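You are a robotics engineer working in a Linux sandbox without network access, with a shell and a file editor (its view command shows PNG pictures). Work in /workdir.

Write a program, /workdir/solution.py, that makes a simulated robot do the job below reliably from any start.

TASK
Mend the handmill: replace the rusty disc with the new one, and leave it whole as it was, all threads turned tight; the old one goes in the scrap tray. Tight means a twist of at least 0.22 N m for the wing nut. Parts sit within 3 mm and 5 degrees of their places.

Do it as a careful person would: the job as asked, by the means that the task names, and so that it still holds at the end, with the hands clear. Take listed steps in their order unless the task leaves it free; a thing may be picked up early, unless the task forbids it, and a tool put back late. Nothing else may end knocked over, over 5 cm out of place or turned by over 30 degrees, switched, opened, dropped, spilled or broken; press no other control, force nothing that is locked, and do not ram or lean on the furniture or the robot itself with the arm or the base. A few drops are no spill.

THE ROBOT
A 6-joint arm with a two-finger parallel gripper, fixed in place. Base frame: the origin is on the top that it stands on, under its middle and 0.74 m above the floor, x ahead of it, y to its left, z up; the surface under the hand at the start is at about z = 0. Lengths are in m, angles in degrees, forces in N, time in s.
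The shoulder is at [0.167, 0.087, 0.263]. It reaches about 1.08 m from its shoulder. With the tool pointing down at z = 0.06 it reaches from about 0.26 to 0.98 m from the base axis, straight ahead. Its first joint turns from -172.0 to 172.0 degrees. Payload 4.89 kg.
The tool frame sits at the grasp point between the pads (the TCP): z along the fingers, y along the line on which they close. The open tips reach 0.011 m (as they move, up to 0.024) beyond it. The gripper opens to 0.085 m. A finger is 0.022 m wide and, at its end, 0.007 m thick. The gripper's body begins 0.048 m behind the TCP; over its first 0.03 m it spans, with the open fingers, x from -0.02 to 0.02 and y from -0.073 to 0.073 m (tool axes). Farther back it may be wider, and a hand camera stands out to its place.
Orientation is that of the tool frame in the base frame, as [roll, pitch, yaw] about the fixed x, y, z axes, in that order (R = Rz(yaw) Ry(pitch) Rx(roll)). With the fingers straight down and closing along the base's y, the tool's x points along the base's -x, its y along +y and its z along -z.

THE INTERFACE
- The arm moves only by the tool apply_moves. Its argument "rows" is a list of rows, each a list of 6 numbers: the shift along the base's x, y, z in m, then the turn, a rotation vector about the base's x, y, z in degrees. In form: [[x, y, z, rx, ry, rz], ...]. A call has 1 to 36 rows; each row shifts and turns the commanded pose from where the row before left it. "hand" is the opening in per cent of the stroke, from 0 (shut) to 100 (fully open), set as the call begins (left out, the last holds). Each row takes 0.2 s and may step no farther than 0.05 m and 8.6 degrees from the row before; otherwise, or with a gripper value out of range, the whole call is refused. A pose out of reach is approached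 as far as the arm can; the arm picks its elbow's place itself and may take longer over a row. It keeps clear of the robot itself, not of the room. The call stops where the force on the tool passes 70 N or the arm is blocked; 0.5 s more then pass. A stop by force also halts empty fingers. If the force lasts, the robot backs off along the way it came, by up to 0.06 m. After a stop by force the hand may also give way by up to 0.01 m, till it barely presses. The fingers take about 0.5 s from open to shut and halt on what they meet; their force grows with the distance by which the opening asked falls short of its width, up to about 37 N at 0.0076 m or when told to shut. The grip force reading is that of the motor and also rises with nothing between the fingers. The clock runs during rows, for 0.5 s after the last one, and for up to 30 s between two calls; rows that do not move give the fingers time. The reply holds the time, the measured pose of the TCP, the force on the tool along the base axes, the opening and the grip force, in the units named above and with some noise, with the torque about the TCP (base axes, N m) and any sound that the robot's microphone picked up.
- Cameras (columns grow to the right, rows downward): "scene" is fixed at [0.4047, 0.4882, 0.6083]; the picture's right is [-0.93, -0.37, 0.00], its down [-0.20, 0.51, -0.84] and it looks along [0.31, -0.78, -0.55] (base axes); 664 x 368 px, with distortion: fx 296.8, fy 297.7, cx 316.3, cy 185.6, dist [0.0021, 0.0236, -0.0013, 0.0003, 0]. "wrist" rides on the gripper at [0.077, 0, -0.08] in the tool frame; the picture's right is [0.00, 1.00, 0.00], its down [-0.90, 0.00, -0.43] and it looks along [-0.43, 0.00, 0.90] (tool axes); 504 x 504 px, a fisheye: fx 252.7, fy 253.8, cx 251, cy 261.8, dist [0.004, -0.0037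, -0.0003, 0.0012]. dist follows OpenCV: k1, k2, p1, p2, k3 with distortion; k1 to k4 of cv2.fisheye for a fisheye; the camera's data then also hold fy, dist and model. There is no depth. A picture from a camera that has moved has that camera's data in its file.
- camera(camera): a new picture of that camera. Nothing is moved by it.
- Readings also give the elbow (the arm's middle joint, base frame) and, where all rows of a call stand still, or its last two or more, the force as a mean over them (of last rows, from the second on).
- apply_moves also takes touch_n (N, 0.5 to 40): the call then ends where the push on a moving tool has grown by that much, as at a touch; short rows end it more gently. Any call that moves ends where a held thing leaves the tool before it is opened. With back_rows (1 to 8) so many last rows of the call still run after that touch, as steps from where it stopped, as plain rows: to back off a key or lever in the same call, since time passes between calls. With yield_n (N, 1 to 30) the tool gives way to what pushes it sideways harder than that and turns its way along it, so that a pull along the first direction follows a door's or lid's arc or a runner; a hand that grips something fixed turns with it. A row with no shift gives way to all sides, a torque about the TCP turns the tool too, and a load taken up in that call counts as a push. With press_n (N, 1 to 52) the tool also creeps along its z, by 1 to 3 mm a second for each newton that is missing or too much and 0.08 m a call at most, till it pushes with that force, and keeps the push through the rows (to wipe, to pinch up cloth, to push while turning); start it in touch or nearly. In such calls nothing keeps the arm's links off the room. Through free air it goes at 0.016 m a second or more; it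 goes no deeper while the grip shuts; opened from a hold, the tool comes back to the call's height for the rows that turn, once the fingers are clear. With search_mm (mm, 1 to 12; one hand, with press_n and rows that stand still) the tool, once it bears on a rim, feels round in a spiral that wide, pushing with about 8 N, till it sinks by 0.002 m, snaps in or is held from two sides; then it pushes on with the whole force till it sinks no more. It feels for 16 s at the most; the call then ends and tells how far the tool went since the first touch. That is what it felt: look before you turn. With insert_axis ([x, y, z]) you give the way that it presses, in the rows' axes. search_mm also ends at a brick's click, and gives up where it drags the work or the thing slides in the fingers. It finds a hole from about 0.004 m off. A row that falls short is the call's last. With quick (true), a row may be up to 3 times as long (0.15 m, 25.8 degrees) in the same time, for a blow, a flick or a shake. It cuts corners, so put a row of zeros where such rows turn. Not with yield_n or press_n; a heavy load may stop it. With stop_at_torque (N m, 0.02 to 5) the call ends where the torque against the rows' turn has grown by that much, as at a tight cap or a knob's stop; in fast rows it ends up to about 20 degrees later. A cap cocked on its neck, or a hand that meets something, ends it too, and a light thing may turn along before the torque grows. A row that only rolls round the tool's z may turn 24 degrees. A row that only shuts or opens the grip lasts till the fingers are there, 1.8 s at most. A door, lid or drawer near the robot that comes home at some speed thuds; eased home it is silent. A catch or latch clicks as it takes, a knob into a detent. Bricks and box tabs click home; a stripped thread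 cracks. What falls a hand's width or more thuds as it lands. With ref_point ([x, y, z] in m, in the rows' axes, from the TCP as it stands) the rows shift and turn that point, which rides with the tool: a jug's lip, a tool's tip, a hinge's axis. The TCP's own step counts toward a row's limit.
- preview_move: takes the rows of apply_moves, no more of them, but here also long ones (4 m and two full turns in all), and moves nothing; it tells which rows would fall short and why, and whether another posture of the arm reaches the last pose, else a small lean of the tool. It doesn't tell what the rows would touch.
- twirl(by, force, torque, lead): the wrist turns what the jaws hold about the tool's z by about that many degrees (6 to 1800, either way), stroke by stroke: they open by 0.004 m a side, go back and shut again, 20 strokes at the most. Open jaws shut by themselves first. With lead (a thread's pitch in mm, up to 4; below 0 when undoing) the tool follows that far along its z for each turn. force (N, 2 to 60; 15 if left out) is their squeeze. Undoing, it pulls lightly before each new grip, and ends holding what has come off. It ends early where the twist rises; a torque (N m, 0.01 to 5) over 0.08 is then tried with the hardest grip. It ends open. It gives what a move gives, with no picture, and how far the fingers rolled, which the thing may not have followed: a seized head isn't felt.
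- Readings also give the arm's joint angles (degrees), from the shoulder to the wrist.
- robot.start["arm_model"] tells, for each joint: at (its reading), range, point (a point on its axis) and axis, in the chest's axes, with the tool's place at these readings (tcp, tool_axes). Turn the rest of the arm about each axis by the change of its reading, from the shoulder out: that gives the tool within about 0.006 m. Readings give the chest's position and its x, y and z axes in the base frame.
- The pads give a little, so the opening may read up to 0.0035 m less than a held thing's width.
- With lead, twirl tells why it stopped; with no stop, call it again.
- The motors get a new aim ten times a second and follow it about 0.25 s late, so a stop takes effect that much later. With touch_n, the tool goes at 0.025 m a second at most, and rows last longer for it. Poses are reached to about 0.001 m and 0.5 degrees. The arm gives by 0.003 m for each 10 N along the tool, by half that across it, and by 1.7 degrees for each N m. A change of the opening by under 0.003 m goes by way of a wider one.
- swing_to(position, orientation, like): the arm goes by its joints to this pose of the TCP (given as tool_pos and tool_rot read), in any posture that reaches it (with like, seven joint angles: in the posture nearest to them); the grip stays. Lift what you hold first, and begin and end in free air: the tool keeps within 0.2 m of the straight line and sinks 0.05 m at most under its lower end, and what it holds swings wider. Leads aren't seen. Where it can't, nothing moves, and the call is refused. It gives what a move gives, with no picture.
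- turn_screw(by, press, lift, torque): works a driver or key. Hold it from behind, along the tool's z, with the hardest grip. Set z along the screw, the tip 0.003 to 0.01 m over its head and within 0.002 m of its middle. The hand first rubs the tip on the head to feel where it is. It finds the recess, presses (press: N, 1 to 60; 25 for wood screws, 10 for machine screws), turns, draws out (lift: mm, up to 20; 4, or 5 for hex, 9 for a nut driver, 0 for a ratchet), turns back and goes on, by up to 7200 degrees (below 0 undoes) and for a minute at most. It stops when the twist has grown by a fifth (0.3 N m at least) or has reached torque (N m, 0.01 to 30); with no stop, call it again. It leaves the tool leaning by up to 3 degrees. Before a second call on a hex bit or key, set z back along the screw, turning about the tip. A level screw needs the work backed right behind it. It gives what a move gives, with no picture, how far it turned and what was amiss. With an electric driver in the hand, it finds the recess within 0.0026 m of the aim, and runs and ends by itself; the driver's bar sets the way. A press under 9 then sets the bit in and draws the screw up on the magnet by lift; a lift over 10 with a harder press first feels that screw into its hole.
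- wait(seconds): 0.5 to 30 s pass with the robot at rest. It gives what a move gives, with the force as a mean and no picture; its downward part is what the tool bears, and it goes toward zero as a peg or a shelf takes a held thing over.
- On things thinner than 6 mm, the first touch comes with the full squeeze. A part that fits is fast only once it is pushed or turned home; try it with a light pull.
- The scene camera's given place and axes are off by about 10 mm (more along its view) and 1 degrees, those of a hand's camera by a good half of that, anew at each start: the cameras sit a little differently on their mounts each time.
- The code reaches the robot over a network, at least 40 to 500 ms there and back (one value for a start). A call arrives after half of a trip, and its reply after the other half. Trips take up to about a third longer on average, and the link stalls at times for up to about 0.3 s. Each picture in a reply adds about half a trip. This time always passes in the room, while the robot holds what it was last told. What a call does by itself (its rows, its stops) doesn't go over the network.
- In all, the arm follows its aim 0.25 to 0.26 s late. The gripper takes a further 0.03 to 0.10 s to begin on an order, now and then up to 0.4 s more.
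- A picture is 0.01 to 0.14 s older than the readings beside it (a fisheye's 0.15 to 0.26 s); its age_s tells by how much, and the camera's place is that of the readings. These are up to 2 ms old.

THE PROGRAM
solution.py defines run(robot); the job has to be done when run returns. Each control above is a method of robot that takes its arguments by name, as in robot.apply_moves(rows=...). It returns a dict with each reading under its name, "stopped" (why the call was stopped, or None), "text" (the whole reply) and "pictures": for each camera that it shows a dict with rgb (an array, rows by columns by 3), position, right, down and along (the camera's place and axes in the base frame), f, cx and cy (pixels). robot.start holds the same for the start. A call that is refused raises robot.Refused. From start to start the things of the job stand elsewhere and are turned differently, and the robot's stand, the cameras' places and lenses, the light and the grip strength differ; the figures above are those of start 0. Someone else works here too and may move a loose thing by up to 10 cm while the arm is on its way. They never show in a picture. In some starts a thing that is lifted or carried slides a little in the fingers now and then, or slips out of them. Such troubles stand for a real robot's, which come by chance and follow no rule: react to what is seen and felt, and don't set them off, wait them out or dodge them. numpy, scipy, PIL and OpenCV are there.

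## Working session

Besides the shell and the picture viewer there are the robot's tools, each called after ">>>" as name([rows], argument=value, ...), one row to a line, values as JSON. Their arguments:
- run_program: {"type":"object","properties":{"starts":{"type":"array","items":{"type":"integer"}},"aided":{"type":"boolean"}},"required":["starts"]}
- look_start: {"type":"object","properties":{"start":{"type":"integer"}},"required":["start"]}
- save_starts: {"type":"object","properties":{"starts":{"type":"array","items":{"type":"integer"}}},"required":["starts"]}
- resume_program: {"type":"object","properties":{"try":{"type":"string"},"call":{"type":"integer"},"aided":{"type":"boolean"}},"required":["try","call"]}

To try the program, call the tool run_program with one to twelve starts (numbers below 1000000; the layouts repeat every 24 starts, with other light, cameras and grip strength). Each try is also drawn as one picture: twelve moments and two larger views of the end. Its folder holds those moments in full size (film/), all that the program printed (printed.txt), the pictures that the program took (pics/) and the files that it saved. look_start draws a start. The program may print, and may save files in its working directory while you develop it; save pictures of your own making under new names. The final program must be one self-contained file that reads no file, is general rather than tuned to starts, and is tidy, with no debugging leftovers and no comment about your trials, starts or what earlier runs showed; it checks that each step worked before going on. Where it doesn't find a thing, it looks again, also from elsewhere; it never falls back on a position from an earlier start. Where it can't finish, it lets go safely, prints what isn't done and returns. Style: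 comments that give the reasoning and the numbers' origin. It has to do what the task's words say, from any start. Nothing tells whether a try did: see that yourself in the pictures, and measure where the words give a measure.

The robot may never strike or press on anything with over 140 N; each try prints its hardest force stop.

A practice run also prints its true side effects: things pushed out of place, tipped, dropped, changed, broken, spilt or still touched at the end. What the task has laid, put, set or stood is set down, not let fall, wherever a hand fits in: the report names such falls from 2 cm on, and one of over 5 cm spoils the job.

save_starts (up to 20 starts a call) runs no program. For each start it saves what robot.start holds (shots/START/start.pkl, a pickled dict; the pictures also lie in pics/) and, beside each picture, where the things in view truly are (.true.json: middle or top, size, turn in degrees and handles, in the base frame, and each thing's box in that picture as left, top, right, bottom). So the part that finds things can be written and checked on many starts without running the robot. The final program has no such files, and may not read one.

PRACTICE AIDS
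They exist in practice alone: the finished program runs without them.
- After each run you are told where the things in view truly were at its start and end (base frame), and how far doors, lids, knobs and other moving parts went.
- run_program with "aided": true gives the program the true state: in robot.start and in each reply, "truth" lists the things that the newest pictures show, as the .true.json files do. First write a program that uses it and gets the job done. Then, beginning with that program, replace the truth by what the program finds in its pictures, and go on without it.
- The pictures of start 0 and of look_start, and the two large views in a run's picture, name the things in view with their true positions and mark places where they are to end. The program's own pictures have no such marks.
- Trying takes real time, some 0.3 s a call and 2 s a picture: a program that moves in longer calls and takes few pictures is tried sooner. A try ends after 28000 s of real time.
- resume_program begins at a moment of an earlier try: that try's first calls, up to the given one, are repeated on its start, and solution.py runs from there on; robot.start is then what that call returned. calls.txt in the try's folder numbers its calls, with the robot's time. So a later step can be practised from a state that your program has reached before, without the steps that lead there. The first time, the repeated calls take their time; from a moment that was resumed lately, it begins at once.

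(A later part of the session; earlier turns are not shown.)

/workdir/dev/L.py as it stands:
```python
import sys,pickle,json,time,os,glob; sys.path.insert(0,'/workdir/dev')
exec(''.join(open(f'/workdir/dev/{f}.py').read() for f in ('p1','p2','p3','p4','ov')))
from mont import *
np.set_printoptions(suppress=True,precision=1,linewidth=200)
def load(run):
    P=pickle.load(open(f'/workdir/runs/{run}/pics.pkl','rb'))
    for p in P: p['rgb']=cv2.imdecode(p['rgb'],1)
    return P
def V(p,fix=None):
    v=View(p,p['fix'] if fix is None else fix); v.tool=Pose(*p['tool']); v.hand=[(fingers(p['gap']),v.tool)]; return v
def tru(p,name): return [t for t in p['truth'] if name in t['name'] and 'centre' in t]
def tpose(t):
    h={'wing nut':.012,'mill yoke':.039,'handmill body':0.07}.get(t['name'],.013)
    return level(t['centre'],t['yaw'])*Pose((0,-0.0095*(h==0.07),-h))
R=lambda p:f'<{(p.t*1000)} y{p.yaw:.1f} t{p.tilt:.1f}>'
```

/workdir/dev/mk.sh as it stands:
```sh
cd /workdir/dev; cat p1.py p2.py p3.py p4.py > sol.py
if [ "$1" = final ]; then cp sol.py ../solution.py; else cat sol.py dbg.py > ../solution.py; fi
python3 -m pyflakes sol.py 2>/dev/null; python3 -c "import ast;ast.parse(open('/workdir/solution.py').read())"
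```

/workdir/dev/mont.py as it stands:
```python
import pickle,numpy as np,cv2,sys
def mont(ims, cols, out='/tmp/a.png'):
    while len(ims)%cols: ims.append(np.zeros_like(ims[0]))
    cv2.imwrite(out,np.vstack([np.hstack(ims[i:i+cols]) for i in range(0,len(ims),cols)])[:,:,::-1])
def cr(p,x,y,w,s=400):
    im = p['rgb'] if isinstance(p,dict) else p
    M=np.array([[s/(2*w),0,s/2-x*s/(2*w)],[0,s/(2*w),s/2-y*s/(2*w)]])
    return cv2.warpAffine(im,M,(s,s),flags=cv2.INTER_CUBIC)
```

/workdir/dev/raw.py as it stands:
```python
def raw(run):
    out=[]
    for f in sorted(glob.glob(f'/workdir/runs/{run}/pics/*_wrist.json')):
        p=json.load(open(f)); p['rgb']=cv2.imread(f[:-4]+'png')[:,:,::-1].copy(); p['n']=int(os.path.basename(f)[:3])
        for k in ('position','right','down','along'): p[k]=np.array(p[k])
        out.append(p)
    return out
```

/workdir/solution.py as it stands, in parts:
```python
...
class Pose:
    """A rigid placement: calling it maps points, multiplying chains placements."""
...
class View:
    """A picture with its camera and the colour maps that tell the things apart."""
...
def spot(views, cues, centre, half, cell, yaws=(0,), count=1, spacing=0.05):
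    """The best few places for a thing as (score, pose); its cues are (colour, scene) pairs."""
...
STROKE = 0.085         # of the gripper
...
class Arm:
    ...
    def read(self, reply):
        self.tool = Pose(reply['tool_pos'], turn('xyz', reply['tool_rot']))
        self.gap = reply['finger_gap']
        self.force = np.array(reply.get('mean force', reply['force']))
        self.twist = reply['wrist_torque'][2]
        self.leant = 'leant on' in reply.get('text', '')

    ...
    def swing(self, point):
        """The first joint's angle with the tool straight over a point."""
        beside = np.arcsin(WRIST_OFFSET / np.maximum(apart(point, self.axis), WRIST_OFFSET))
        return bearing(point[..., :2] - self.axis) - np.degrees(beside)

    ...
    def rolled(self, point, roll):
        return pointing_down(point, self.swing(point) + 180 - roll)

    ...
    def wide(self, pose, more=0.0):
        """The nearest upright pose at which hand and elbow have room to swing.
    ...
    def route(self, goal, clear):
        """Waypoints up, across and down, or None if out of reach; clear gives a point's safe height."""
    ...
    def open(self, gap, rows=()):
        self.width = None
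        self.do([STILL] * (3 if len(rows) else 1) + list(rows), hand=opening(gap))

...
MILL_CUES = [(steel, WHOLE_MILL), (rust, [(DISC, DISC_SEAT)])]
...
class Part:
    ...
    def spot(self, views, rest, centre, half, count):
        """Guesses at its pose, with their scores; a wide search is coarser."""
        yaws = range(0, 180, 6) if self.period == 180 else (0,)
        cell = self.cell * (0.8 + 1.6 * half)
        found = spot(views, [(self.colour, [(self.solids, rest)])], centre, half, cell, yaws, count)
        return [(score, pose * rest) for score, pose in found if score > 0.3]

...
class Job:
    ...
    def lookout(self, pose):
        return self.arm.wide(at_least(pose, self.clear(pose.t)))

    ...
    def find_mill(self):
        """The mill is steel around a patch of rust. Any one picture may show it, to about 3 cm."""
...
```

>>> run_program(starts=[6012,6013,6014,6015,6017,6018,6019,6020,6021,6022,6023,6030])

```text
start 6012: the program ran to its end; ended at 787 s after 441 calls; force stops 0; side effects: none; picture: runs/050_start6012/film.png
truly, at the start (base frame, m): handmill body middle [0.492, -0.132, 0.07], turned -74.0 degrees; new disc middle [0.438, 0.155, 0.023], turned -139.0 degrees; mill yoke middle [0.483, -0.135, 0.117], turned -74.0 degrees; wing nut middle [0.465, -0.074, 0.14], turned -74.0 degrees; wing nut middle [0.501, -0.196, 0.14], turned -74.0 degrees; rusty disc middle [0.483, -0.135, 0.099], turned -74.0 degrees; scrap tray top [0.715, -0.304, 0.004], turned -35.0 degrees
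truly, at the end (base frame, m): handmill body middle [0.492, -0.132, 0.07], turned -74.0 degrees; new disc middle [0.482, -0.135, 0.099], turned -163.0 degrees; mill yoke middle [0.482, -0.134, 0.117], turned -74.0 degrees; wing nut middle [0.464, -0.074, 0.14], turned 11.0 degrees; wing nut middle [0.501, -0.196, 0.14], turned 179.0 degrees; rusty disc middle [0.715, -0.305, 0.017], turned -60.0 degrees; scrap tray top [0.715, -0.304, 0.004], turned -35.0 degrees; scrap tray middle [0.715, -0.304, 0.014], turned -35.0 degrees; mill leaflet middle [0.881, -0.088, 0.133], turned -54.0 degrees
A wing nut is turned tight with 0.65 N m.
A wing nut is turned tight with 0.70 N m.
The mill is mended.

start 6013: the program ran to its end; ended at 762 s after 433 calls; force stops 0; side effects: none; picture: runs/050_start6013/film.png
truly, at the start (base frame, m): handmill body middle [0.507, -0.167, 0.07], turned -52.0 degrees; new disc middle [0.504, 0.086, 0.013], turned -136.0 degrees; mill yoke middle [0.499, -0.174, 0.117], turned -52.0 degrees; wing nut middle [0.46, -0.123, 0.14], turned -52.0 degrees; wing nut middle [0.539, -0.224, 0.14], turned -52.0 degrees; rusty disc middle [0.499, -0.174, 0.099], turned -52.0 degrees; scrap tray top [0.658, -0.372, 0.004], turned -31.0 degrees; mill parts board middle [0.23, 0.173, 0.005], turned -49.0 degrees
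truly, at the end (base frame, m): handmill body middle [0.507, -0.167, 0.07], turned -52.0 degrees; new disc middle [0.499, -0.174, 0.099], turned -142.0 degrees; mill yoke middle [0.499, -0.174, 0.117], turned -52.0 degrees; wing nut middle [0.459, -0.123, 0.14], turned 4.0 degrees; wing nut middle [0.539, -0.223, 0.14], turned 176.0 degrees; rusty disc middle [0.658, -0.372, 0.017], turned -60.0 degrees; scrap tray top [0.658, -0.372, 0.004], turned -31.0 degrees; scrap tray middle [0.658, -0.372, 0.014], turned -31.0 degrees; mill leaflet middle [0.87, -0.113, 0.133], turned -36.0 degrees
A wing nut is turned tight with 0.70 N m.
A wing nut is turned tight with 0.75 N m.
The mill is mended.

start 6014: the program ran to its end; ended at 1024 s after 501 calls; force stops 0; side effects: none; picture: runs/050_start6014/film.png
truly, at the start (base frame, m): handmill body middle [0.268, -0.346, 0.07], turned -70.0 degrees; new disc middle [0.427, -0.024, 0.023], turned 69.0 degrees; mill yoke middle [0.258, -0.349, 0.117], turned -70.0 degrees; wing nut middle [0.236, -0.289, 0.14], turned -70.0 degrees; wing nut middle [0.28, -0.41, 0.14], turned -70.0 degrees; rusty disc middle [0.258, -0.349, 0.099], turned -70.0 degrees; scrap tray top [0.212, -0.625, 0.004], turned -73.0 degrees
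truly, at the end (base frame, m): handmill body middle [0.268, -0.346, 0.07], turned -70.0 degrees; new disc middle [0.258, -0.35, 0.099], turned 21.0 degrees; mill yoke middle [0.258, -0.35, 0.117], turned -70.0 degrees; wing nut middle [0.236, -0.289, 0.14], turned -41.0 degrees; wing nut middle [0.28, -0.409, 0.14], turned 142.0 degrees; rusty disc middle [0.212, -0.627, 0.017], turned -60.0 degrees; scrap tray top [0.212, -0.625, 0.004], turned -73.0 degrees; scrap tray middle [0.212, -0.625, 0.014], turned -73.0 degrees; mill leaflet middle [0.564, -0.628, 0.133], turned -94.0 degrees
The yoke has slipped and is fetched again.
The yoke has slipped and is fetched again.
A wing nut is turned tight with 0.53 N m.
A wing nut is turned tight with 0.51 N m.
The mill is mended.

start 6015: the program ran to its end; ended at 971 s after 496 calls; force stops 0; side effects: none; picture: runs/050_start6015/film.png
truly, at the start (base frame, m): handmill body middle [0.349, -0.082, 0.07], turned -135.0 degrees; new disc middle [0.566, -0.002, 0.013], turned 45.0 degrees; mill yoke middle [0.342, -0.075, 0.117], turned -135.0 degrees; wing nut middle [0.387, -0.03, 0.14], turned -135.0 degrees; wing nut middle [0.297, -0.121, 0.14], turned -135.0 degrees; rusty disc middle [0.342, -0.075, 0.099], turned -135.0 degrees; scrap tray top [0.21, -0.269, 0.004], turned -155.0 degrees; mill leaflet middle [0.442, -0.358, 0.133], turned -132.0 degrees; scrap tray middle [0.21, -0.269, 0.014], turned -155.0 degrees
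truly, at the end (base frame, m): handmill body middle [0.348, -0.081, 0.07], turned -135.0 degrees; new disc middle [0.341, -0.074, 0.099], turned -43.0 degrees; mill yoke middle [0.342, -0.074, 0.117], turned -135.0 degrees; wing nut middle [0.386, -0.029, 0.14], turned 10.0 degrees; wing nut middle [0.296, -0.12, 0.14], turned 166.0 degrees; rusty disc middle [0.21, -0.268, 0.017], turned 180.0 degrees; scrap tray top [0.21, -0.269, 0.004], turned -155.0 degrees; mill leaflet middle [0.442, -0.358, 0.133], turned -132.0 degrees; mill parts board middle [0.633, 0.273, 0.005], turned -150.0 degrees
The yoke has slipped and is fetched again.
A wing nut is turned tight with 0.66 N m.
A wing nut is turned tight with 0.54 N m.
The mill is mended.

start 6017: the program ran to its end; ended at 778 s after 463 calls; force stops 0; side effects: none; picture: runs/050_start6017/film.png
truly, at the start (base frame, m): handmill body middle [0.375, -0.295, 0.07], turned 171.0 degrees; new disc middle [0.663, -0.384, 0.023], turned -149.0 degrees; mill yoke middle [0.376, -0.285, 0.117], turned 171.0 degrees; wing nut middle [0.44, -0.296, 0.14], turned 171.0 degrees; wing nut middle [0.313, -0.275, 0.14], turned 171.0 degrees; rusty disc middle [0.376, -0.285, 0.099], turned 171.0 degrees; scrap tray top [0.12, -0.267, 0.004], turned 159.0 degrees; mill parts board middle [0.706, -0.254, 0.005], turned -169.0 degrees
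truly, at the end (base frame, m): handmill body middle [0.374, -0.295, 0.07], turned 170.0 degrees; new disc middle [0.376, -0.285, 0.099], turned 170.0 degrees; mill yoke middle [0.376, -0.286, 0.117], turned 170.0 degrees; wing nut middle [0.439, -0.295, 0.14], turned 168.0 degrees; wing nut middle [0.313, -0.274, 0.14], turned -29.0 degrees; rusty disc middle [0.114, -0.281, 0.017], turned 84.0 degrees; scrap tray top [0.12, -0.267, 0.004], turned 159.0 degrees; mill leaflet middle [0.156, -0.571, 0.133], turned 176.0 degrees; scrap tray middle [0.12, -0.267, 0.014], turned 159.0 degrees
A wing nut is turned tight with 0.53 N m.
A wing nut is turned tight with 0.67 N m.
The mill is mended.

start 6018: the program ran to its end; ended at 728 s after 438 calls; force stops 0; side effects: none; picture: runs/050_start6018/film.png
truly, at the start (base frame, m): handmill body middle [0.425, -0.317, 0.07], turned 180.0 degrees; new disc middle [0.669, -0.339, 0.023], turned 36.0 degrees; mill yoke middle [0.425, -0.307, 0.117], turned 180.0 degrees; wing nut middle [0.489, -0.307, 0.14], turned 180.0 degrees; wing nut middle [0.361, -0.307, 0.14], turned 180.0 degrees; rusty disc middle [0.425, -0.307, 0.099], turned 180.0 degrees; scrap tray top [0.147, -0.286, 0.004], turned -145.0 degrees; mill parts board middle [0.758, -0.278, 0.005], turned -159.0 degrees
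truly, at the end (base frame, m): handmill body middle [0.426, -0.315, 0.07], turned -179.0 degrees; new disc middle [0.425, -0.304, 0.099], turned 1.0 degrees; mill yoke middle [0.425, -0.305, 0.117], turned -179.0 degrees; wing nut middle [0.49, -0.304, 0.14], turned 167.0 degrees; wing nut middle [0.362, -0.306, 0.14], turned -21.0 degrees; rusty disc middle [0.148, -0.289, 0.017], turned 90.0 degrees; scrap tray top [0.147, -0.286, 0.004], turned -145.0 degrees; scrap tray middle [0.147, -0.286, 0.014], turned -145.0 degrees; mill leaflet middle [0.048, -0.555, 0.133], turned 172.0 degrees
A wing nut is turned tight with 0.51 N m.
A wing nut is turned tight with 0.63 N m.
The mill is mended.

start 6019: the program ran to its end; ended at 708 s after 436 calls; force stops 0; side effects: none; picture: runs/050_start6019/film.png
truly, at the start (base frame, m): handmill body middle [0.376, -0.199, 0.07], turned 166.0 degrees; new disc middle [0.646, -0.35, 0.023], turned 99.0 degrees; mill yoke middle [0.379, -0.19, 0.117], turned 166.0 degrees; wing nut middle [0.441, -0.205, 0.14], turned 166.0 degrees; wing nut middle [0.317, -0.174, 0.14], turned 166.0 degrees; rusty disc middle [0.379, -0.19, 0.099], turned 166.0 degrees; scrap tray top [0.125, -0.281, 0.004], turned 175.0 degrees; mill parts board middle [0.708, -0.205, 0.005], turned -174.0 degrees
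truly, at the end (base frame, m): handmill body middle [0.376, -0.198, 0.07], turned 165.0 degrees; new disc middle [0.378, -0.188, 0.099], turned 76.0 degrees; mill yoke middle [0.378, -0.188, 0.117], turned 165.0 degrees; wing nut middle [0.44, -0.205, 0.14], turned 173.0 degrees; wing nut middle [0.316, -0.173, 0.14], turned -21.0 degrees; rusty disc middle [0.126, -0.284, 0.017], turned 91.0 degrees; scrap tray top [0.125, -0.281, 0.004], turned 175.0 degrees; scrap tray middle [0.125, -0.281, 0.014], turned 175.0 degrees; mill leaflet middle [0.069, -0.538, 0.133], turned 164.0 degrees
A wing nut is turned tight with 0.62 N m.
A wing nut is turned tight with 0.69 N m.
The mill is mended.

start 6020: the program ran to its end; ended at 824 s after 435 calls; force stops 0; side effects: none; picture: runs/050_start6020/film.png
truly, at the start (base frame, m): handmill body middle [0.39, -0.191, 0.07], turned -177.0 degrees; new disc middle [0.611, -0.199, 0.023], turned 10.0 degrees; mill yoke middle [0.389, -0.181, 0.117], turned -177.0 degrees; wing nut middle [0.453, -0.178, 0.14], turned -177.0 degrees; wing nut middle [0.325, -0.184, 0.14], turned -177.0 degrees; rusty disc middle [0.389, -0.181, 0.099], turned -177.0 degrees; scrap tray top [0.159, -0.302, 0.004], turned -162.0 degrees; mill parts board middle [0.684, -0.216, 0.005], turned -177.0 degrees
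truly, at the end (base frame, m): handmill body middle [0.389, -0.191, 0.07], turned -177.0 degrees; new disc middle [0.389, -0.182, 0.099], turned 3.0 degrees; mill yoke middle [0.389, -0.18, 0.117], turned -177.0 degrees; wing nut middle [0.453, -0.178, 0.14], turned 178.0 degrees; wing nut middle [0.325, -0.184, 0.14], turned -19.0 degrees; rusty disc middle [0.16, -0.303, 0.017], turned 150.0 degrees; scrap tray top [0.159, -0.302, 0.004], turned -162.0 degrees; scrap tray middle [0.159, -0.302, 0.014], turned -162.0 degrees; mill leaflet middle [0.129, -0.532, 0.133], turned -175.0 degrees
A wing nut is turned tight with 0.66 N m.
A wing nut is turned tight with 0.70 N m.
The mill is mended.

start 6021: the program ran to its end; ended at 756 s after 440 calls; force stops 0; side effects: none; picture: runs/050_start6021/film.png
truly, at the start (base frame, m): handmill body middle [0.478, -0.142, 0.07], turned -80.0 degrees; new disc middle [0.437, 0.183, 0.023], turned 99.0 degrees; mill yoke middle [0.468, -0.144, 0.117], turned -80.0 degrees; wing nut middle [0.457, -0.081, 0.14], turned -80.0 degrees; wing nut middle [0.479, -0.207, 0.14], turned -80.0 degrees; rusty disc middle [0.468, -0.144, 0.099], turned -80.0 degrees; scrap tray top [0.722, -0.327, 0.004], turned -52.0 degrees
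truly, at the end (base frame, m): handmill body middle [0.477, -0.142, 0.07], turned -80.0 degrees; new disc middle [0.466, -0.143, 0.099], turned 10.0 degrees; mill yoke middle [0.467, -0.144, 0.117], turned -80.0 degrees; wing nut middle [0.456, -0.08, 0.14], turned -172.0 degrees; wing nut middle [0.479, -0.206, 0.14], turned 0.0 degrees; rusty disc middle [0.719, -0.329, 0.017], turned -60.0 degrees; scrap tray top [0.722, -0.327, 0.004], turned -52.0 degrees; scrap tray middle [0.722, -0.327, 0.014], turned -52.0 degrees
A wing nut is turned tight with 0.73 N m.
A wing nut is turned tight with 0.68 N m.
The mill is mended.

start 6022: the program ran to its end; ended at 878 s after 495 calls; force stops 0; side effects: none; picture: runs/050_start6022/film.png
truly, at the start (base frame, m): handmill body middle [0.327, -0.312, 0.07], turned 165.0 degrees; new disc middle [0.672, -0.25, 0.023], turned -137.0 degrees; mill yoke middle [0.33, -0.302, 0.117], turned 165.0 degrees; wing nut middle [0.392, -0.319, 0.14], turned 165.0 degrees; wing nut middle [0.268, -0.286, 0.14], turned 165.0 degrees; rusty disc middle [0.33, -0.302, 0.099], turned 165.0 degrees; scrap tray top [0.085, -0.289, 0.004], turned 171.0 degrees; mill leaflet middle [0.083, -0.575, 0.133], turned 178.0 degrees; scrap tray middle [0.085, -0.289, 0.014], turned 171.0 degrees
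truly, at the end (base frame, m): handmill body middle [0.327, -0.312, 0.07], turned 165.0 degrees; new disc middle [0.329, -0.302, 0.099], turned 165.0 degrees; mill yoke middle [0.331, -0.302, 0.117], turned 165.0 degrees; wing nut middle [0.391, -0.319, 0.14], turned 160.0 degrees; wing nut middle [0.268, -0.285, 0.14], turned -37.0 degrees; rusty disc middle [0.085, -0.291, 0.017], turned 94.0 degrees; scrap tray top [0.085, -0.289, 0.004], turned 171.0 degrees; scrap tray middle [0.085, -0.289, 0.014], turned 171.0 degrees; mill leaflet middle [0.083, -0.575, 0.133], turned 178.0 degrees
A wing nut is turned tight with 0.67 N m.
A wing nut is turned tight with 0.55 N m.
The mill is mended.

start 6023: the program ran to its end; ended at 758 s after 437 calls; force stops 0; side effects: none; picture: runs/050_start6023/film.png
truly, at the start (base frame, m): handmill body middle [0.361, -0.265, 0.07], turned -162.0 degrees; new disc middle [0.696, -0.359, 0.023], turned -85.0 degrees; mill yoke middle [0.358, -0.255, 0.117], turned -162.0 degrees; wing nut middle [0.419, -0.235, 0.14], turned -162.0 degrees; wing nut middle [0.297, -0.275, 0.14], turned -162.0 degrees; rusty disc middle [0.358, -0.255, 0.099], turned -162.0 degrees; scrap tray top [0.116, -0.286, 0.004], turned 177.0 degrees; mill leaflet middle [0.161, -0.55, 0.133], turned 179.0 degrees; scrap tray middle [0.116, -0.286, 0.014], turned 177.0 degrees
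truly, at the end (base frame, m): handmill body middle [0.361, -0.264, 0.07], turned -162.0 degrees; new disc middle [0.357, -0.254, 0.099], turned -162.0 degrees; mill yoke middle [0.358, -0.255, 0.117], turned -162.0 degrees; wing nut middle [0.419, -0.234, 0.14], turned -16.0 degrees; wing nut middle [0.297, -0.274, 0.14], turned 149.0 degrees; rusty disc middle [0.115, -0.286, 0.017], turned 90.0 degrees; scrap tray top [0.116, -0.286, 0.004], turned 177.0 degrees; mill leaflet middle [0.161, -0.55, 0.133], turned 179.0 degrees; scrap tray middle [0.116, -0.286, 0.014], turned 177.0 degrees
A wing nut is turned tight with 0.74 N m.
A wing nut is turned tight with 0.52 N m.
The mill is mended.

start 6030: the program ran to its end; ended at 814 s after 483 calls; force stops 0; side effects: none; picture: runs/050_start6030/film.png
truly, at the start (base frame, m): handmill body middle [0.307, 0.162, 0.07], turned -127.0 degrees; new disc middle [0.37, 0.434, 0.023], turned 79.0 degrees; mill yoke middle [0.299, 0.168, 0.117], turned -127.0 degrees; wing nut middle [0.337, 0.219, 0.14], turned -127.0 degrees; wing nut middle [0.261, 0.117, 0.14], turned -127.0 degrees; rusty disc middle [0.299, 0.168, 0.099], turned -127.0 degrees; scrap tray top [0.283, -0.161, 0.004], turned -99.0 degrees; mill leaflet middle [0.578, -0.105, 0.133], turned -91.0 degrees; scrap tray middle [0.283, -0.161, 0.014], turned -99.0 degrees
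truly, at the end (base frame, m): handmill body middle [0.305, 0.163, 0.07], turned -126.0 degrees; new disc middle [0.297, 0.169, 0.099], turned 54.0 degrees; mill yoke middle [0.297, 0.169, 0.117], turned -126.0 degrees; wing nut middle [0.335, 0.22, 0.14], turned -120.0 degrees; wing nut middle [0.259, 0.117, 0.14], turned 38.0 degrees; rusty disc middle [0.3, -0.163, 0.017], turned 90.0 degrees; scrap tray top [0.283, -0.161, 0.004], turned -99.0 degrees; mill parts board middle [0.229, 0.496, 0.005], turned -97.0 degrees
A wing nut is turned tight with 0.61 N m.
A wing nut is turned tight with 0.66 N m.
The mill is mended.
```

View /workdir/runs/050_start6014/film.png

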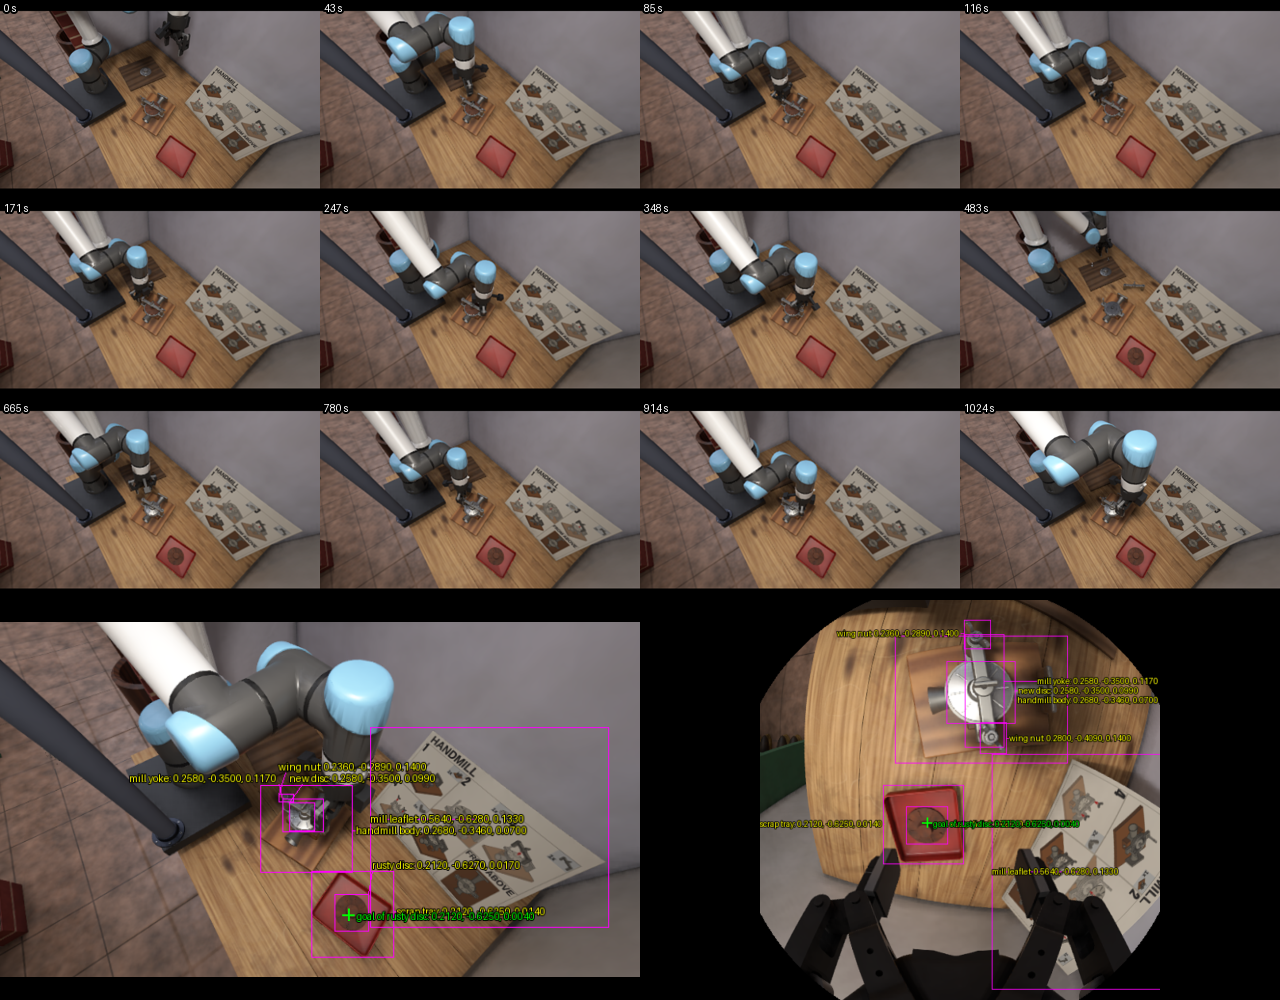

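>>> run_program(starts=[6024,6025,6026,6027,6028,6029,6031,6032,6033,6034,6035,6054])

```text
start 6024: the program ran to its end; ended at 784 s after 472 calls; force stops 0; side effects: none; picture: runs/051_start6024/film.png
truly, at the start (base frame, m): handmill body middle [0.326, -0.073, 0.07], turned -172.0 degrees; new disc middle [0.732, 0.078, 0.023], turned 100.0 degrees; mill yoke middle [0.325, -0.064, 0.117], turned -172.0 degrees; wing nut middle [0.388, -0.054, 0.14], turned -172.0 degrees; wing nut middle [0.261, -0.073, 0.14], turned -172.0 degrees; rusty disc middle [0.325, -0.064, 0.099], turned -172.0 degrees; scrap tray top [0.109, -0.283, 0.004], turned -164.0 degrees; mill leaflet middle [0.314, -0.506, 0.133], turned -136.0 degrees
truly, at the end (base frame, m): handmill body middle [0.325, -0.073, 0.07], turned -171.0 degrees; new disc middle [0.324, -0.063, 0.099], turned 9.0 degrees; mill yoke middle [0.324, -0.063, 0.117], turned -171.0 degrees; wing nut middle [0.387, -0.053, 0.14], turned 13.0 degrees; wing nut middle [0.26, -0.072, 0.14], turned -9.0 degrees; rusty disc middle [0.117, -0.281, 0.017], turned -180.0 degrees; scrap tray top [0.109, -0.283, 0.004], turned -164.0 degrees; mill leaflet middle [0.314, -0.506, 0.133], turned -136.0 degrees; scrap tray middle [0.109, -0.283, 0.014], turned -164.0 degrees
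A wing nut is turned tight with 0.68 N m.
A wing nut is turned tight with 0.62 N m.
The mill is mended.

start 6025: the program ran to its end; ended at 790 s after 441 calls; force stops 0; side effects: none; picture: runs/051_start6025/film.png
truly, at the start (base frame, m): handmill body middle [0.446, -0.07, 0.07], turned -76.0 degrees; new disc middle [0.297, 0.171, 0.023], turned 9.0 degrees; mill yoke middle [0.436, -0.072, 0.117], turned -76.0 degrees; wing nut middle [0.421, -0.01, 0.14], turned -76.0 degrees; wing nut middle [0.451, -0.134, 0.14], turned -76.0 degrees; rusty disc middle [0.436, -0.072, 0.099], turned -76.0 degrees; scrap tray top [0.624, -0.293, 0.004], turned -63.0 degrees; scrap tray middle [0.624, -0.293, 0.014], turned -63.0 degrees
truly, at the end (base frame, m): handmill body middle [0.445, -0.069, 0.07], turned -76.0 degrees; new disc middle [0.436, -0.072, 0.099], turned -76.0 degrees; mill yoke middle [0.436, -0.072, 0.117], turned -76.0 degrees; wing nut middle [0.421, -0.009, 0.14], turned -164.0 degrees; wing nut middle [0.451, -0.134, 0.14], turned -179.0 degrees; rusty disc middle [0.625, -0.293, 0.017], turned -60.0 degrees; scrap tray top [0.624, -0.293, 0.004], turned -63.0 degrees; scrap tray middle [0.624, -0.293, 0.014], turned -63.0 degrees; mill leaflet middle [0.794, -0.006, 0.133], turned -45.0 degrees
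A wing nut is turned tight with 0.55 N m.
A wing nut is turned tight with 0.56 N m.
The mill is mended.

start 6026: the program ran to its end; ended at 13 s after 30 calls; force stops 0; side effects: none; picture: runs/051_start6026/film.png
truly, at the start (base frame, m): handmill body middle [0.165, 0.497, 0.07], turned 45.0 degrees; new disc middle [0.042, 0.36, 0.013], turned 9.0 degrees; mill yoke middle [0.172, 0.489, 0.117], turned 45.0 degrees; wing nut middle [0.127, 0.444, 0.14], turned 45.0 degrees; wing nut middle [0.218, 0.534, 0.14], turned 45.0 degrees; rusty disc middle [0.172, 0.489, 0.099], turned 45.0 degrees; scrap tray top [0.335, 0.69, 0.004], turned 18.0 degrees
truly, at the end (base frame, m): handmill body middle [0.165, 0.497, 0.07], turned 45.0 degrees; new disc middle [0.042, 0.36, 0.013], turned 9.0 degrees; mill yoke middle [0.172, 0.489, 0.117], turned 45.0 degrees; wing nut middle [0.127, 0.444, 0.14], turned 45.0 degrees; wing nut middle [0.218, 0.534, 0.14], turned 45.0 degrees; rusty disc middle [0.172, 0.489, 0.099], turned 45.0 degrees; scrap tray top [0.335, 0.69, 0.004], turned 18.0 degrees
Stopped, as the table shows too little grain to calibrate the camera. Not done: find the things, make room for the hand, take a wing nut off, take a wing nut off, take the yoke off, scrap the rusty disc, fit the new disc, turn it square, put the yoke back, screw a wing nut tight, screw a wing nut tight, leave the mill whole in its place.

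start 6027: the program ran to its end; ended at 825 s after 441 calls; force stops 0; side effects: none; picture: runs/051_start6027/film.png
truly, at the start (base frame, m): handmill body middle [0.275, -0.312, 0.07], turned -92.0 degrees; new disc middle [0.403, -0.05, 0.023], turned -170.0 degrees; mill yoke middle [0.265, -0.312, 0.117], turned -92.0 degrees; wing nut middle [0.268, -0.248, 0.14], turned -92.0 degrees; wing nut middle [0.262, -0.376, 0.14], turned -92.0 degrees; rusty disc middle [0.265, -0.312, 0.099], turned -92.0 degrees; scrap tray top [0.219, -0.594, 0.004], turned -61.0 degrees; mill leaflet middle [0.568, -0.525, 0.133], turned -94.0 degrees; scrap tray middle [0.219, -0.594, 0.014], turned -61.0 degrees
truly, at the end (base frame, m): handmill body middle [0.275, -0.312, 0.07], turned -92.0 degrees; new disc middle [0.265, -0.312, 0.099], turned 88.0 degrees; mill yoke middle [0.266, -0.311, 0.117], turned -92.0 degrees; wing nut middle [0.268, -0.248, 0.14], turned -36.0 degrees; wing nut middle [0.263, -0.376, 0.14], turned 140.0 degrees; rusty disc middle [0.221, -0.594, 0.017], turned -90.0 degrees; scrap tray top [0.219, -0.594, 0.004], turned -61.0 degrees; mill leaflet middle [0.568, -0.525, 0.133], turned -94.0 degrees; scrap tray middle [0.219, -0.594, 0.014], turned -61.0 degrees
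A wing nut is turned tight with 0.56 N m.
A wing nut is turned tight with 0.67 N m.
The mill is mended.

start 6028: the program ran to its end; ended at 962 s after 486 calls; force stops 0; side effects: none; picture: runs/051_start6028/film.png
truly, at the start (base frame, m): handmill body middle [0.406, 0.01, 0.07], turned -43.0 degrees; new disc middle [0.322, 0.319, 0.023], turned 118.0 degrees; mill yoke middle [0.399, 0.003, 0.117], turned -43.0 degrees; wing nut middle [0.352, 0.046, 0.14], turned -43.0 degrees; wing nut middle [0.445, -0.041, 0.14], turned -43.0 degrees; rusty disc middle [0.399, 0.003, 0.099], turned -43.0 degrees; scrap tray top [0.571, -0.211, 0.004], turned -17.0 degrees
truly, at the end (base frame, m): handmill body middle [0.405, 0.01, 0.07], turned -43.0 degrees; new disc middle [0.398, 0.004, 0.099], turned 47.0 degrees; mill yoke middle [0.399, 0.002, 0.117], turned -43.0 degrees; wing nut middle [0.351, 0.046, 0.14], turned -159.0 degrees; wing nut middle [0.445, -0.041, 0.14], turned -164.0 degrees; rusty disc middle [0.567, -0.209, 0.017], turned -60.0 degrees; scrap tray top [0.571, -0.211, 0.004], turned -17.0 degrees; scrap tray middle [0.571, -0.211, 0.014], turned -17.0 degrees; mill leaflet middle [0.823, -0.091, 0.133], turned -43.0 degrees
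The yoke has slipped and is fetched again.
A wing nut is turned tight with 0.63 N m.
A wing nut is turned tight with 0.60 N m.
The mill is mended.

start 6029: the program ran to its end; ended at 834 s after 502 calls; force stops 0; side effects: none; picture: runs/051_start6029/film.png
truly, at the start (base frame, m): handmill body middle [0.342, 0.011, 0.07], turned -165.0 degrees; new disc middle [0.558, 0.185, 0.022], turned -28.0 degrees; mill yoke middle [0.339, 0.02, 0.117], turned -165.0 degrees; wing nut middle [0.401, 0.037, 0.14], turned -165.0 degrees; wing nut middle [0.277, 0.004, 0.14], turned -165.0 degrees; rusty disc middle [0.339, 0.02, 0.099], turned -165.0 degrees; scrap tray top [0.214, -0.245, 0.004], turned -144.0 degrees; mill leaflet middle [0.408, -0.38, 0.133], turned -133.0 degrees
truly, at the end (base frame, m): handmill body middle [0.339, 0.011, 0.07], turned -164.0 degrees; new disc middle [0.337, 0.021, 0.099], turned -74.0 degrees; mill yoke middle [0.336, 0.021, 0.117], turned -164.0 degrees; wing nut middle [0.398, 0.038, 0.14], turned 25.0 degrees; wing nut middle [0.275, 0.004, 0.14], turned 14.0 degrees; rusty disc middle [0.219, -0.242, 0.017], turned 150.0 degrees; scrap tray top [0.214, -0.245, 0.004], turned -144.0 degrees; mill leaflet middle [0.408, -0.38, 0.133], turned -133.0 degrees
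A wing nut is turned tight with 0.53 N m.
A wing nut is turned tight with 0.60 N m.
The mill is mended.

start 6031: the program ran to its end; ended at 753 s after 435 calls; force stops 0; side effects: none; picture: runs/051_start6031/film.png
truly, at the start (base frame, m): handmill body middle [0.49, -0.143, 0.07], turned -39.0 degrees; new disc middle [0.429, 0.105, 0.021], turned 102.0 degrees; mill yoke middle [0.484, -0.151, 0.117], turned -39.0 degrees; wing nut middle [0.434, -0.11, 0.14], turned -39.0 degrees; wing nut middle [0.534, -0.191, 0.14], turned -39.0 degrees; rusty disc middle [0.484, -0.151, 0.099], turned -39.0 degrees; scrap tray top [0.714, -0.36, 0.004], turned -65.0 degrees; mill leaflet middle [0.851, -0.107, 0.133], turned -37.0 degrees; scrap tray middle [0.714, -0.36, 0.014], turned -65.0 degrees
truly, at the end (base frame, m): handmill body middle [0.49, -0.143, 0.07], turned -39.0 degrees; new disc middle [0.483, -0.15, 0.099], turned 51.0 degrees; mill yoke middle [0.483, -0.149, 0.117], turned -39.0 degrees; wing nut middle [0.434, -0.11, 0.14], turned 6.0 degrees; wing nut middle [0.533, -0.191, 0.14], turned -178.0 degrees; rusty disc middle [0.713, -0.36, 0.017], turned -31.0 degrees; scrap tray top [0.714, -0.36, 0.004], turned -65.0 degrees; mill leaflet middle [0.851, -0.107, 0.133], turned -37.0 degrees; scrap tray middle [0.714, -0.36, 0.014], turned -65.0 degrees
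A wing nut is turned tight with 0.70 N m.
A wing nut is turned tight with 0.72 N m.
The mill is mended.

start 6032: the program ran to its end; ended at 828 s after 477 calls; force stops 0; side effects: none; picture: runs/051_start6032/film.png
truly, at the start (base frame, m): handmill body middle [0.36, -0.213, 0.07], turned 142.0 degrees; new disc middle [0.772, -0.344, 0.023], turned -100.0 degrees; mill yoke middle [0.366, -0.205, 0.117], turned 142.0 degrees; wing nut middle [0.416, -0.244, 0.14], turned 142.0 degrees; wing nut middle [0.315, -0.165, 0.14], turned 142.0 degrees; rusty disc middle [0.366, -0.205, 0.099], turned 142.0 degrees; scrap tray top [0.072, -0.278, 0.004], turned -170.0 degrees
truly, at the end (base frame, m): handmill body middle [0.36, -0.212, 0.07], turned 142.0 degrees; new disc middle [0.366, -0.205, 0.099], turned -129.0 degrees; mill yoke middle [0.365, -0.205, 0.117], turned 142.0 degrees; wing nut middle [0.416, -0.244, 0.14], turned 167.0 degrees; wing nut middle [0.315, -0.165, 0.14], turned -17.0 degrees; rusty disc middle [0.102, -0.292, 0.017], turned 90.0 degrees; scrap tray top [0.072, -0.278, 0.004], turned -170.0 degrees; scrap tray middle [0.072, -0.278, 0.014], turned -170.0 degrees; mill leaflet middle [0.06, -0.55, 0.133], turned 174.0 degrees
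A wing nut is turned tight with 0.63 N m.
A wing nut is turned tight with 0.58 N m.
The mill is mended.

start 6033: the program ran to its end; ended at 718 s after 436 calls; force stops 0; side effects: none; picture: runs/051_start6033/film.png
truly, at the start (base frame, m): handmill body middle [0.445, -0.071, 0.07], turned -10.0 degrees; new disc middle [0.283, 0.257, 0.023], turned 15.0 degrees; mill yoke middle [0.443, -0.081, 0.117], turned -10.0 degrees; wing nut middle [0.38, -0.069, 0.14], turned -10.0 degrees; wing nut middle [0.506, -0.092, 0.14], turned -10.0 degrees; rusty disc middle [0.443, -0.081, 0.099], turned -10.0 degrees; scrap tray top [0.643, -0.26, 0.004], turned -44.0 degrees; scrap tray middle [0.643, -0.26, 0.014], turned -44.0 degrees
truly, at the end (base frame, m): handmill body middle [0.444, -0.071, 0.07], turned -10.0 degrees; new disc middle [0.443, -0.08, 0.099], turned -11.0 degrees; mill yoke middle [0.443, -0.081, 0.117], turned -10.0 degrees; wing nut middle [0.38, -0.069, 0.14], turned 3.0 degrees; wing nut middle [0.506, -0.092, 0.14], turned -166.0 degrees; rusty disc middle [0.643, -0.259, 0.017], turned 0.0 degrees; scrap tray top [0.643, -0.26, 0.004], turned -44.0 degrees; scrap tray middle [0.643, -0.26, 0.014], turned -44.0 degrees; mill leaflet middle [0.853, -0.066, 0.133], turned -41.0 degrees
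A wing nut is turned tight with 0.70 N m.
A wing nut is turned tight with 0.63 N m.
The mill is mended.

start 6034: the program ran to its end; ended at 820 s after 466 calls; force stops 0; side effects: none; picture: runs/051_start6034/film.png
truly, at the start (base frame, m): handmill body middle [0.371, -0.293, 0.07], turned -158.0 degrees; new disc middle [0.67, -0.317, 0.023], turned 24.0 degrees; mill yoke middle [0.368, -0.283, 0.117], turned -158.0 degrees; wing nut middle [0.427, -0.26, 0.14], turned -158.0 degrees; wing nut middle [0.308, -0.307, 0.14], turned -158.0 degrees; rusty disc middle [0.368, -0.283, 0.099], turned -158.0 degrees; scrap tray top [0.117, -0.284, 0.004], turned -165.0 degrees; scrap tray middle [0.117, -0.284, 0.014], turned -165.0 degrees; mill parts board middle [0.727, -0.252, 0.005], turned -155.0 degrees
truly, at the end (base frame, m): handmill body middle [0.371, -0.292, 0.07], turned -159.0 degrees; new disc middle [0.368, -0.282, 0.099], turned 21.0 degrees; mill yoke middle [0.367, -0.282, 0.117], turned -159.0 degrees; wing nut middle [0.427, -0.259, 0.14], turned -13.0 degrees; wing nut middle [0.308, -0.306, 0.14], turned 152.0 degrees; rusty disc middle [0.117, -0.283, 0.017], turned 150.0 degrees; scrap tray top [0.117, -0.284, 0.004], turned -165.0 degrees; scrap tray middle [0.117, -0.284, 0.014], turned -165.0 degrees; mill leaflet middle [0.089, -0.579, 0.133], turned 180.0 degrees
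A wing nut is turned tight with 0.68 N m.
A wing nut is turned tight with 0.54 N m.
The mill is mended.

start 6035: the program ran to its end; ended at 731 s after 434 calls; force stops 0; side effects: none; picture: runs/051_start6035/film.png
truly, at the start (base frame, m): handmill body middle [0.408, 0.211, 0.07], turned 27.0 degrees; new disc middle [0.071, 0.412, 0.023], turned -52.0 degrees; mill yoke middle [0.413, 0.202, 0.117], turned 27.0 degrees; wing nut middle [0.356, 0.173, 0.14], turned 27.0 degrees; wing nut middle [0.47, 0.231, 0.14], turned 27.0 degrees; rusty disc middle [0.413, 0.202, 0.099], turned 27.0 degrees; scrap tray top [0.672, 0.232, 0.004], turned 17.0 degrees; scrap tray middle [0.672, 0.232, 0.014], turned 17.0 degrees
truly, at the end (base frame, m): handmill body middle [0.408, 0.211, 0.07], turned 27.0 degrees; new disc middle [0.412, 0.201, 0.099], turned -64.0 degrees; mill yoke middle [0.412, 0.201, 0.117], turned 27.0 degrees; wing nut middle [0.355, 0.173, 0.14], turned 50.0 degrees; wing nut middle [0.47, 0.231, 0.14], turned -127.0 degrees; rusty disc middle [0.671, 0.231, 0.017], turned 30.0 degrees; scrap tray top [0.672, 0.232, 0.004], turned 17.0 degrees; scrap tray middle [0.672, 0.232, 0.014], turned 17.0 degrees; mill leaflet middle [0.707, 0.517, 0.133], turned -10.0 degrees
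A wing nut is turned tight with 0.54 N m.
A wing nut is turned tight with 0.62 N m.
The mill is mended.

start 6054: the program ran to its end; ended at 904 s after 545 calls; force stops 0; side effects: none; picture: runs/051_start6054/film.png
truly, at the start (base frame, m): handmill body middle [0.307, 0.162, 0.07], turned -127.0 degrees; new disc middle [0.37, 0.434, 0.023], turned 79.0 degrees; mill yoke middle [0.299, 0.168, 0.117], turned -127.0 degrees; wing nut middle [0.338, 0.219, 0.14], turned -127.0 degrees; wing nut middle [0.261, 0.116, 0.14], turned -127.0 degrees; rusty disc middle [0.299, 0.168, 0.099], turned -127.0 degrees; scrap tray top [0.283, -0.161, 0.004], turned -99.0 degrees; mill parts board middle [0.229, 0.496, 0.005], turned -97.0 degrees
truly, at the end (base frame, m): handmill body middle [0.306, 0.161, 0.07], turned -126.0 degrees; new disc middle [0.299, 0.167, 0.099], turned 54.0 degrees; mill yoke middle [0.299, 0.168, 0.117], turned -126.0 degrees; wing nut middle [0.335, 0.219, 0.14], turned 62.0 degrees; wing nut middle [0.261, 0.115, 0.14], turned 43.0 degrees; rusty disc middle [0.3, -0.166, 0.017], turned 83.0 degrees; scrap tray top [0.283, -0.161, 0.004], turned -99.0 degrees; mill parts board middle [0.229, 0.496, 0.005], turned -97.0 degrees
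The rusty disc has slipped and is fetched again.
The rusty disc has slipped and is fetched again.
A wing nut is turned tight with 0.60 N m.
A wing nut is turned tight with 0.63 N m.
The mill is mended.
```

View /workdir/runs/051_start6026/film.png

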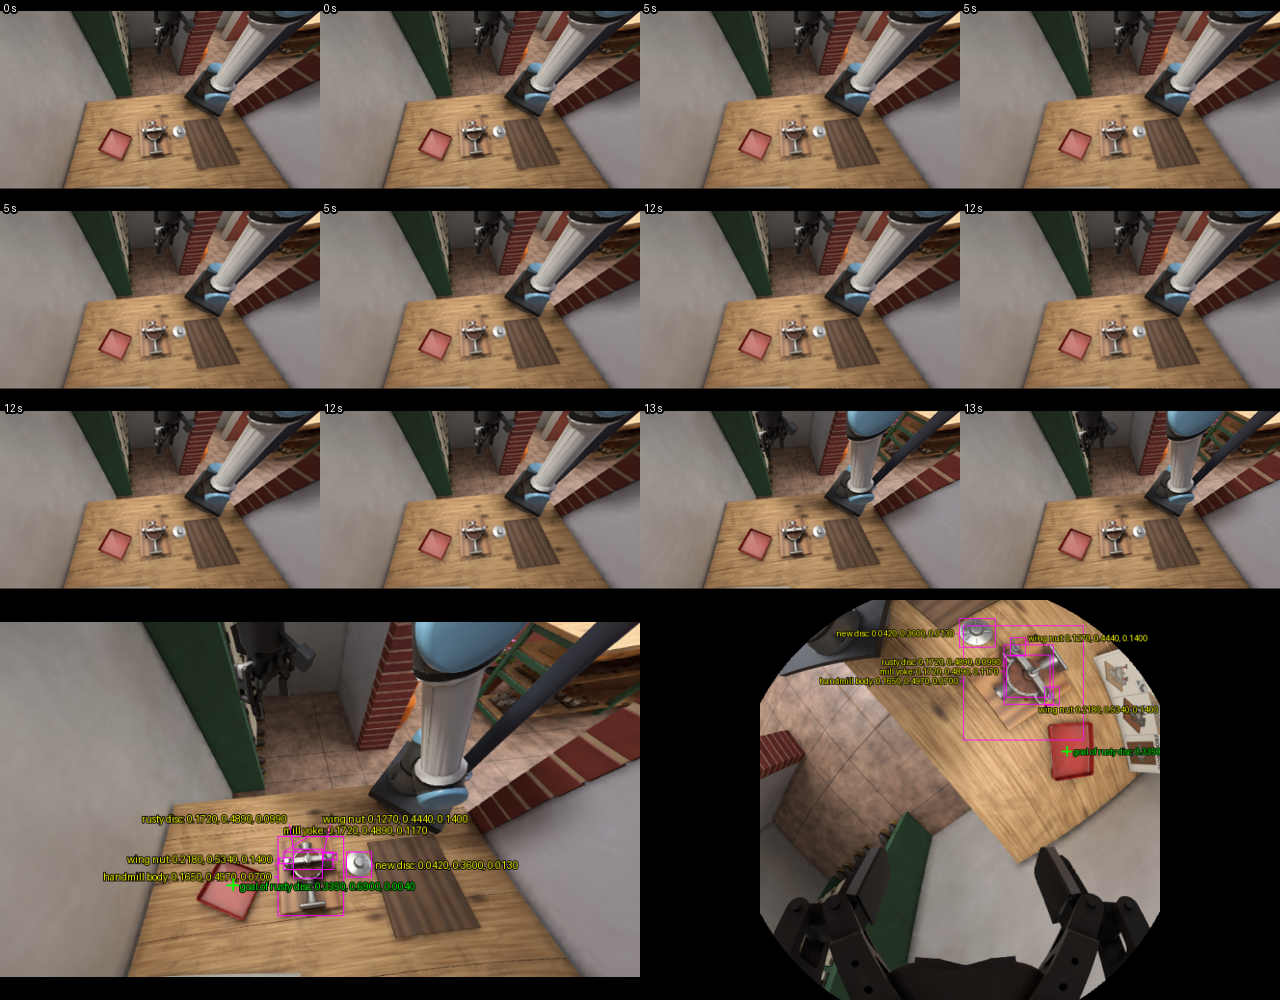

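```bash
cd /workdir; cp solution.py dev/final_050.py; cat runs/051_start6026/calls.txt | cut -c1-200; ls runs/051_start6026/pics; cd dev; cat > t9.py <<'E'
exec(open('L.py').read()); exec(open('raw.py').read())
P=raw('051_start6026')
p=json.load(open('/workdir/runs/051_start6026/pics/000_scene.json')); p['rgb']=cv2.imread('/workdir/runs/051_start6026/pics/000_scene.png')[:,:,::-1].copy()
for k in ('position','right','down','along'): p[k]=np.array(p[k])
for q in (p,P[0]):
    for s,pose in spot([View(q)], MILL_CUES, (0.35, 0, 0), 0.6, 0.006, range(0, 360, 10),4,0.1): print(round(s,2),R(pose))
    print()
for q in P: print(q['n'],q['position']*1000)
a=cv2.resize(p['rgb'],None,fx=504/p['rgb'].shape[0],fy=504/p['rgb'].shape[0])
cv2.imwrite('o.png',np.hstack([a,P[0]['rgb']])[:,:,::-1])
E
python3 t9.py
```

```text
1 0.8 s apply_moves
2 1.6 s preview_move
3 1.7 s preview_move
4 1.8 s camera
5 2.1 s preview_move
6 2.3 s preview_move
7 2.4 s camera
8 2.7 s preview_move
9 2.8 s preview_move
10 3.0 s camera
11 3.3 s preview_move
12 3.4 s preview_move
13 3.5 s camera
14 4.2 s preview_move
15 4.3 s preview_move
16 4.5 s camera
17 4.8 s preview_move
18 4.9 s preview_move
19 5.0 s camera
20 5.4 s preview_move
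21 5.5 s preview_move
22 5.7 s camera
23 6.0 s preview_move
24 6.1 s preview_move
25 6.3 s camera
26 6.6 s preview_move
27 6.8 s preview_move
28 6.9 s camera
29 11.5 s apply_moves
30 13.1 s apply_moves
000_scene.json
000_scene.png
000_wrist.json
000_wrist.png
004_wrist.json
004_wrist.png
007_wrist.json
007_wrist.png
010_wrist.json
010_wrist.png
013_wrist.json
013_wrist.png
016_wrist.json
016_wrist.png
019_wrist.json
019_wrist.png
023_wrist.json
023_wrist.png
026_wrist.json
026_wrist.png
029_wrist.json
029_wrist.png
0.53 <[164. 492.   0.] y40.0 t0.0>
0.22 <[-232.  -12.    0.] y120.0 t0.0>
0.22 <[ 374. -336.    0.] y-20.0 t0.0>
0.2 <[ 488. -588.    0.] y0.0 t0.0>

0.48 <[164. 492.   0.] y40.0 t0.0>
0.19 <[ 428. -372.    0.] y0.0 t0.0>
0.18 <[ 452. -486.    0.] y-130.0 t0.0>
0.17 <[ 380. -282.    0.] y-130.0 t0.0>

0 [214.2 260.2 568.7]
4 [214.5 259.9 568.8]
7 [214.5 259.9 568.8]
10 [214.5 259.9 568.8]
13 [214.5 259.9 568.8]
16 [214.5 259.9 568.8]
19 [214.5 259.9 568.8]
23 [214.5 259.9 568.8]
26 [214.5 259.9 568.8]
29 [214.5 259.9 568.8]
```

View /workdir/dev/o.png

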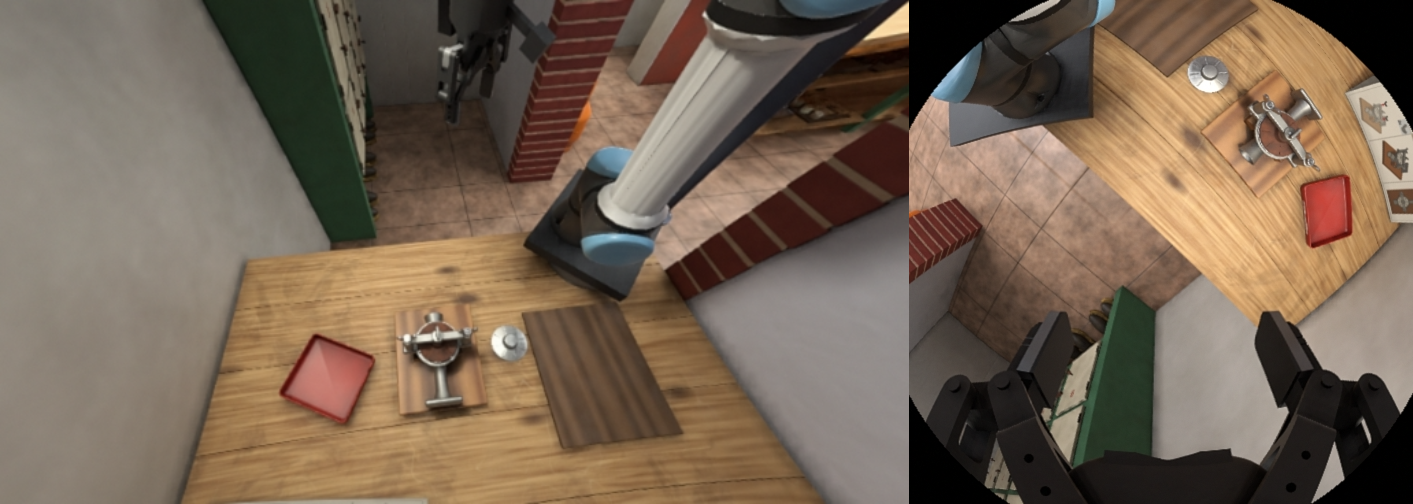

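```bash
cd /workdir/dev; sh mk.sh; cat >> ../solution.py <<'E'

def run(robot):
    print({k: v for k, v in robot.start.items() if k not in ('pictures', 'arm_model', 'text', 'truth')})
    job = Job(robot); arm = job.arm
    arm.open(STROKE)
    centre = job.find_mill().t
    point = arm.wide(Pose(np.r_[centre[:2], 0.33])).t
    print('axis', arm.axis, 'roll', arm.roll(arm.aim), 'swing', arm.swing(arm.aim.t))
    class P:
        start = robot.start
        def preview_move(s, rows):
            o = robot.preview_move(rows=rows)
            print(np.cumsum(np.array(rows) * [1e3, 1e3, 1e3, 1, 1, 1], 0) + np.r_[arm.aim.t * 1e3, 0, 0, 0]); print(o['text'][:900]); return o
    arm.robot = P()
    for roll in (130, -45):
        print(arm.route(job.lookout(arm.rolled(point, roll)), job.clear))
E
```

```text
(no output)
```

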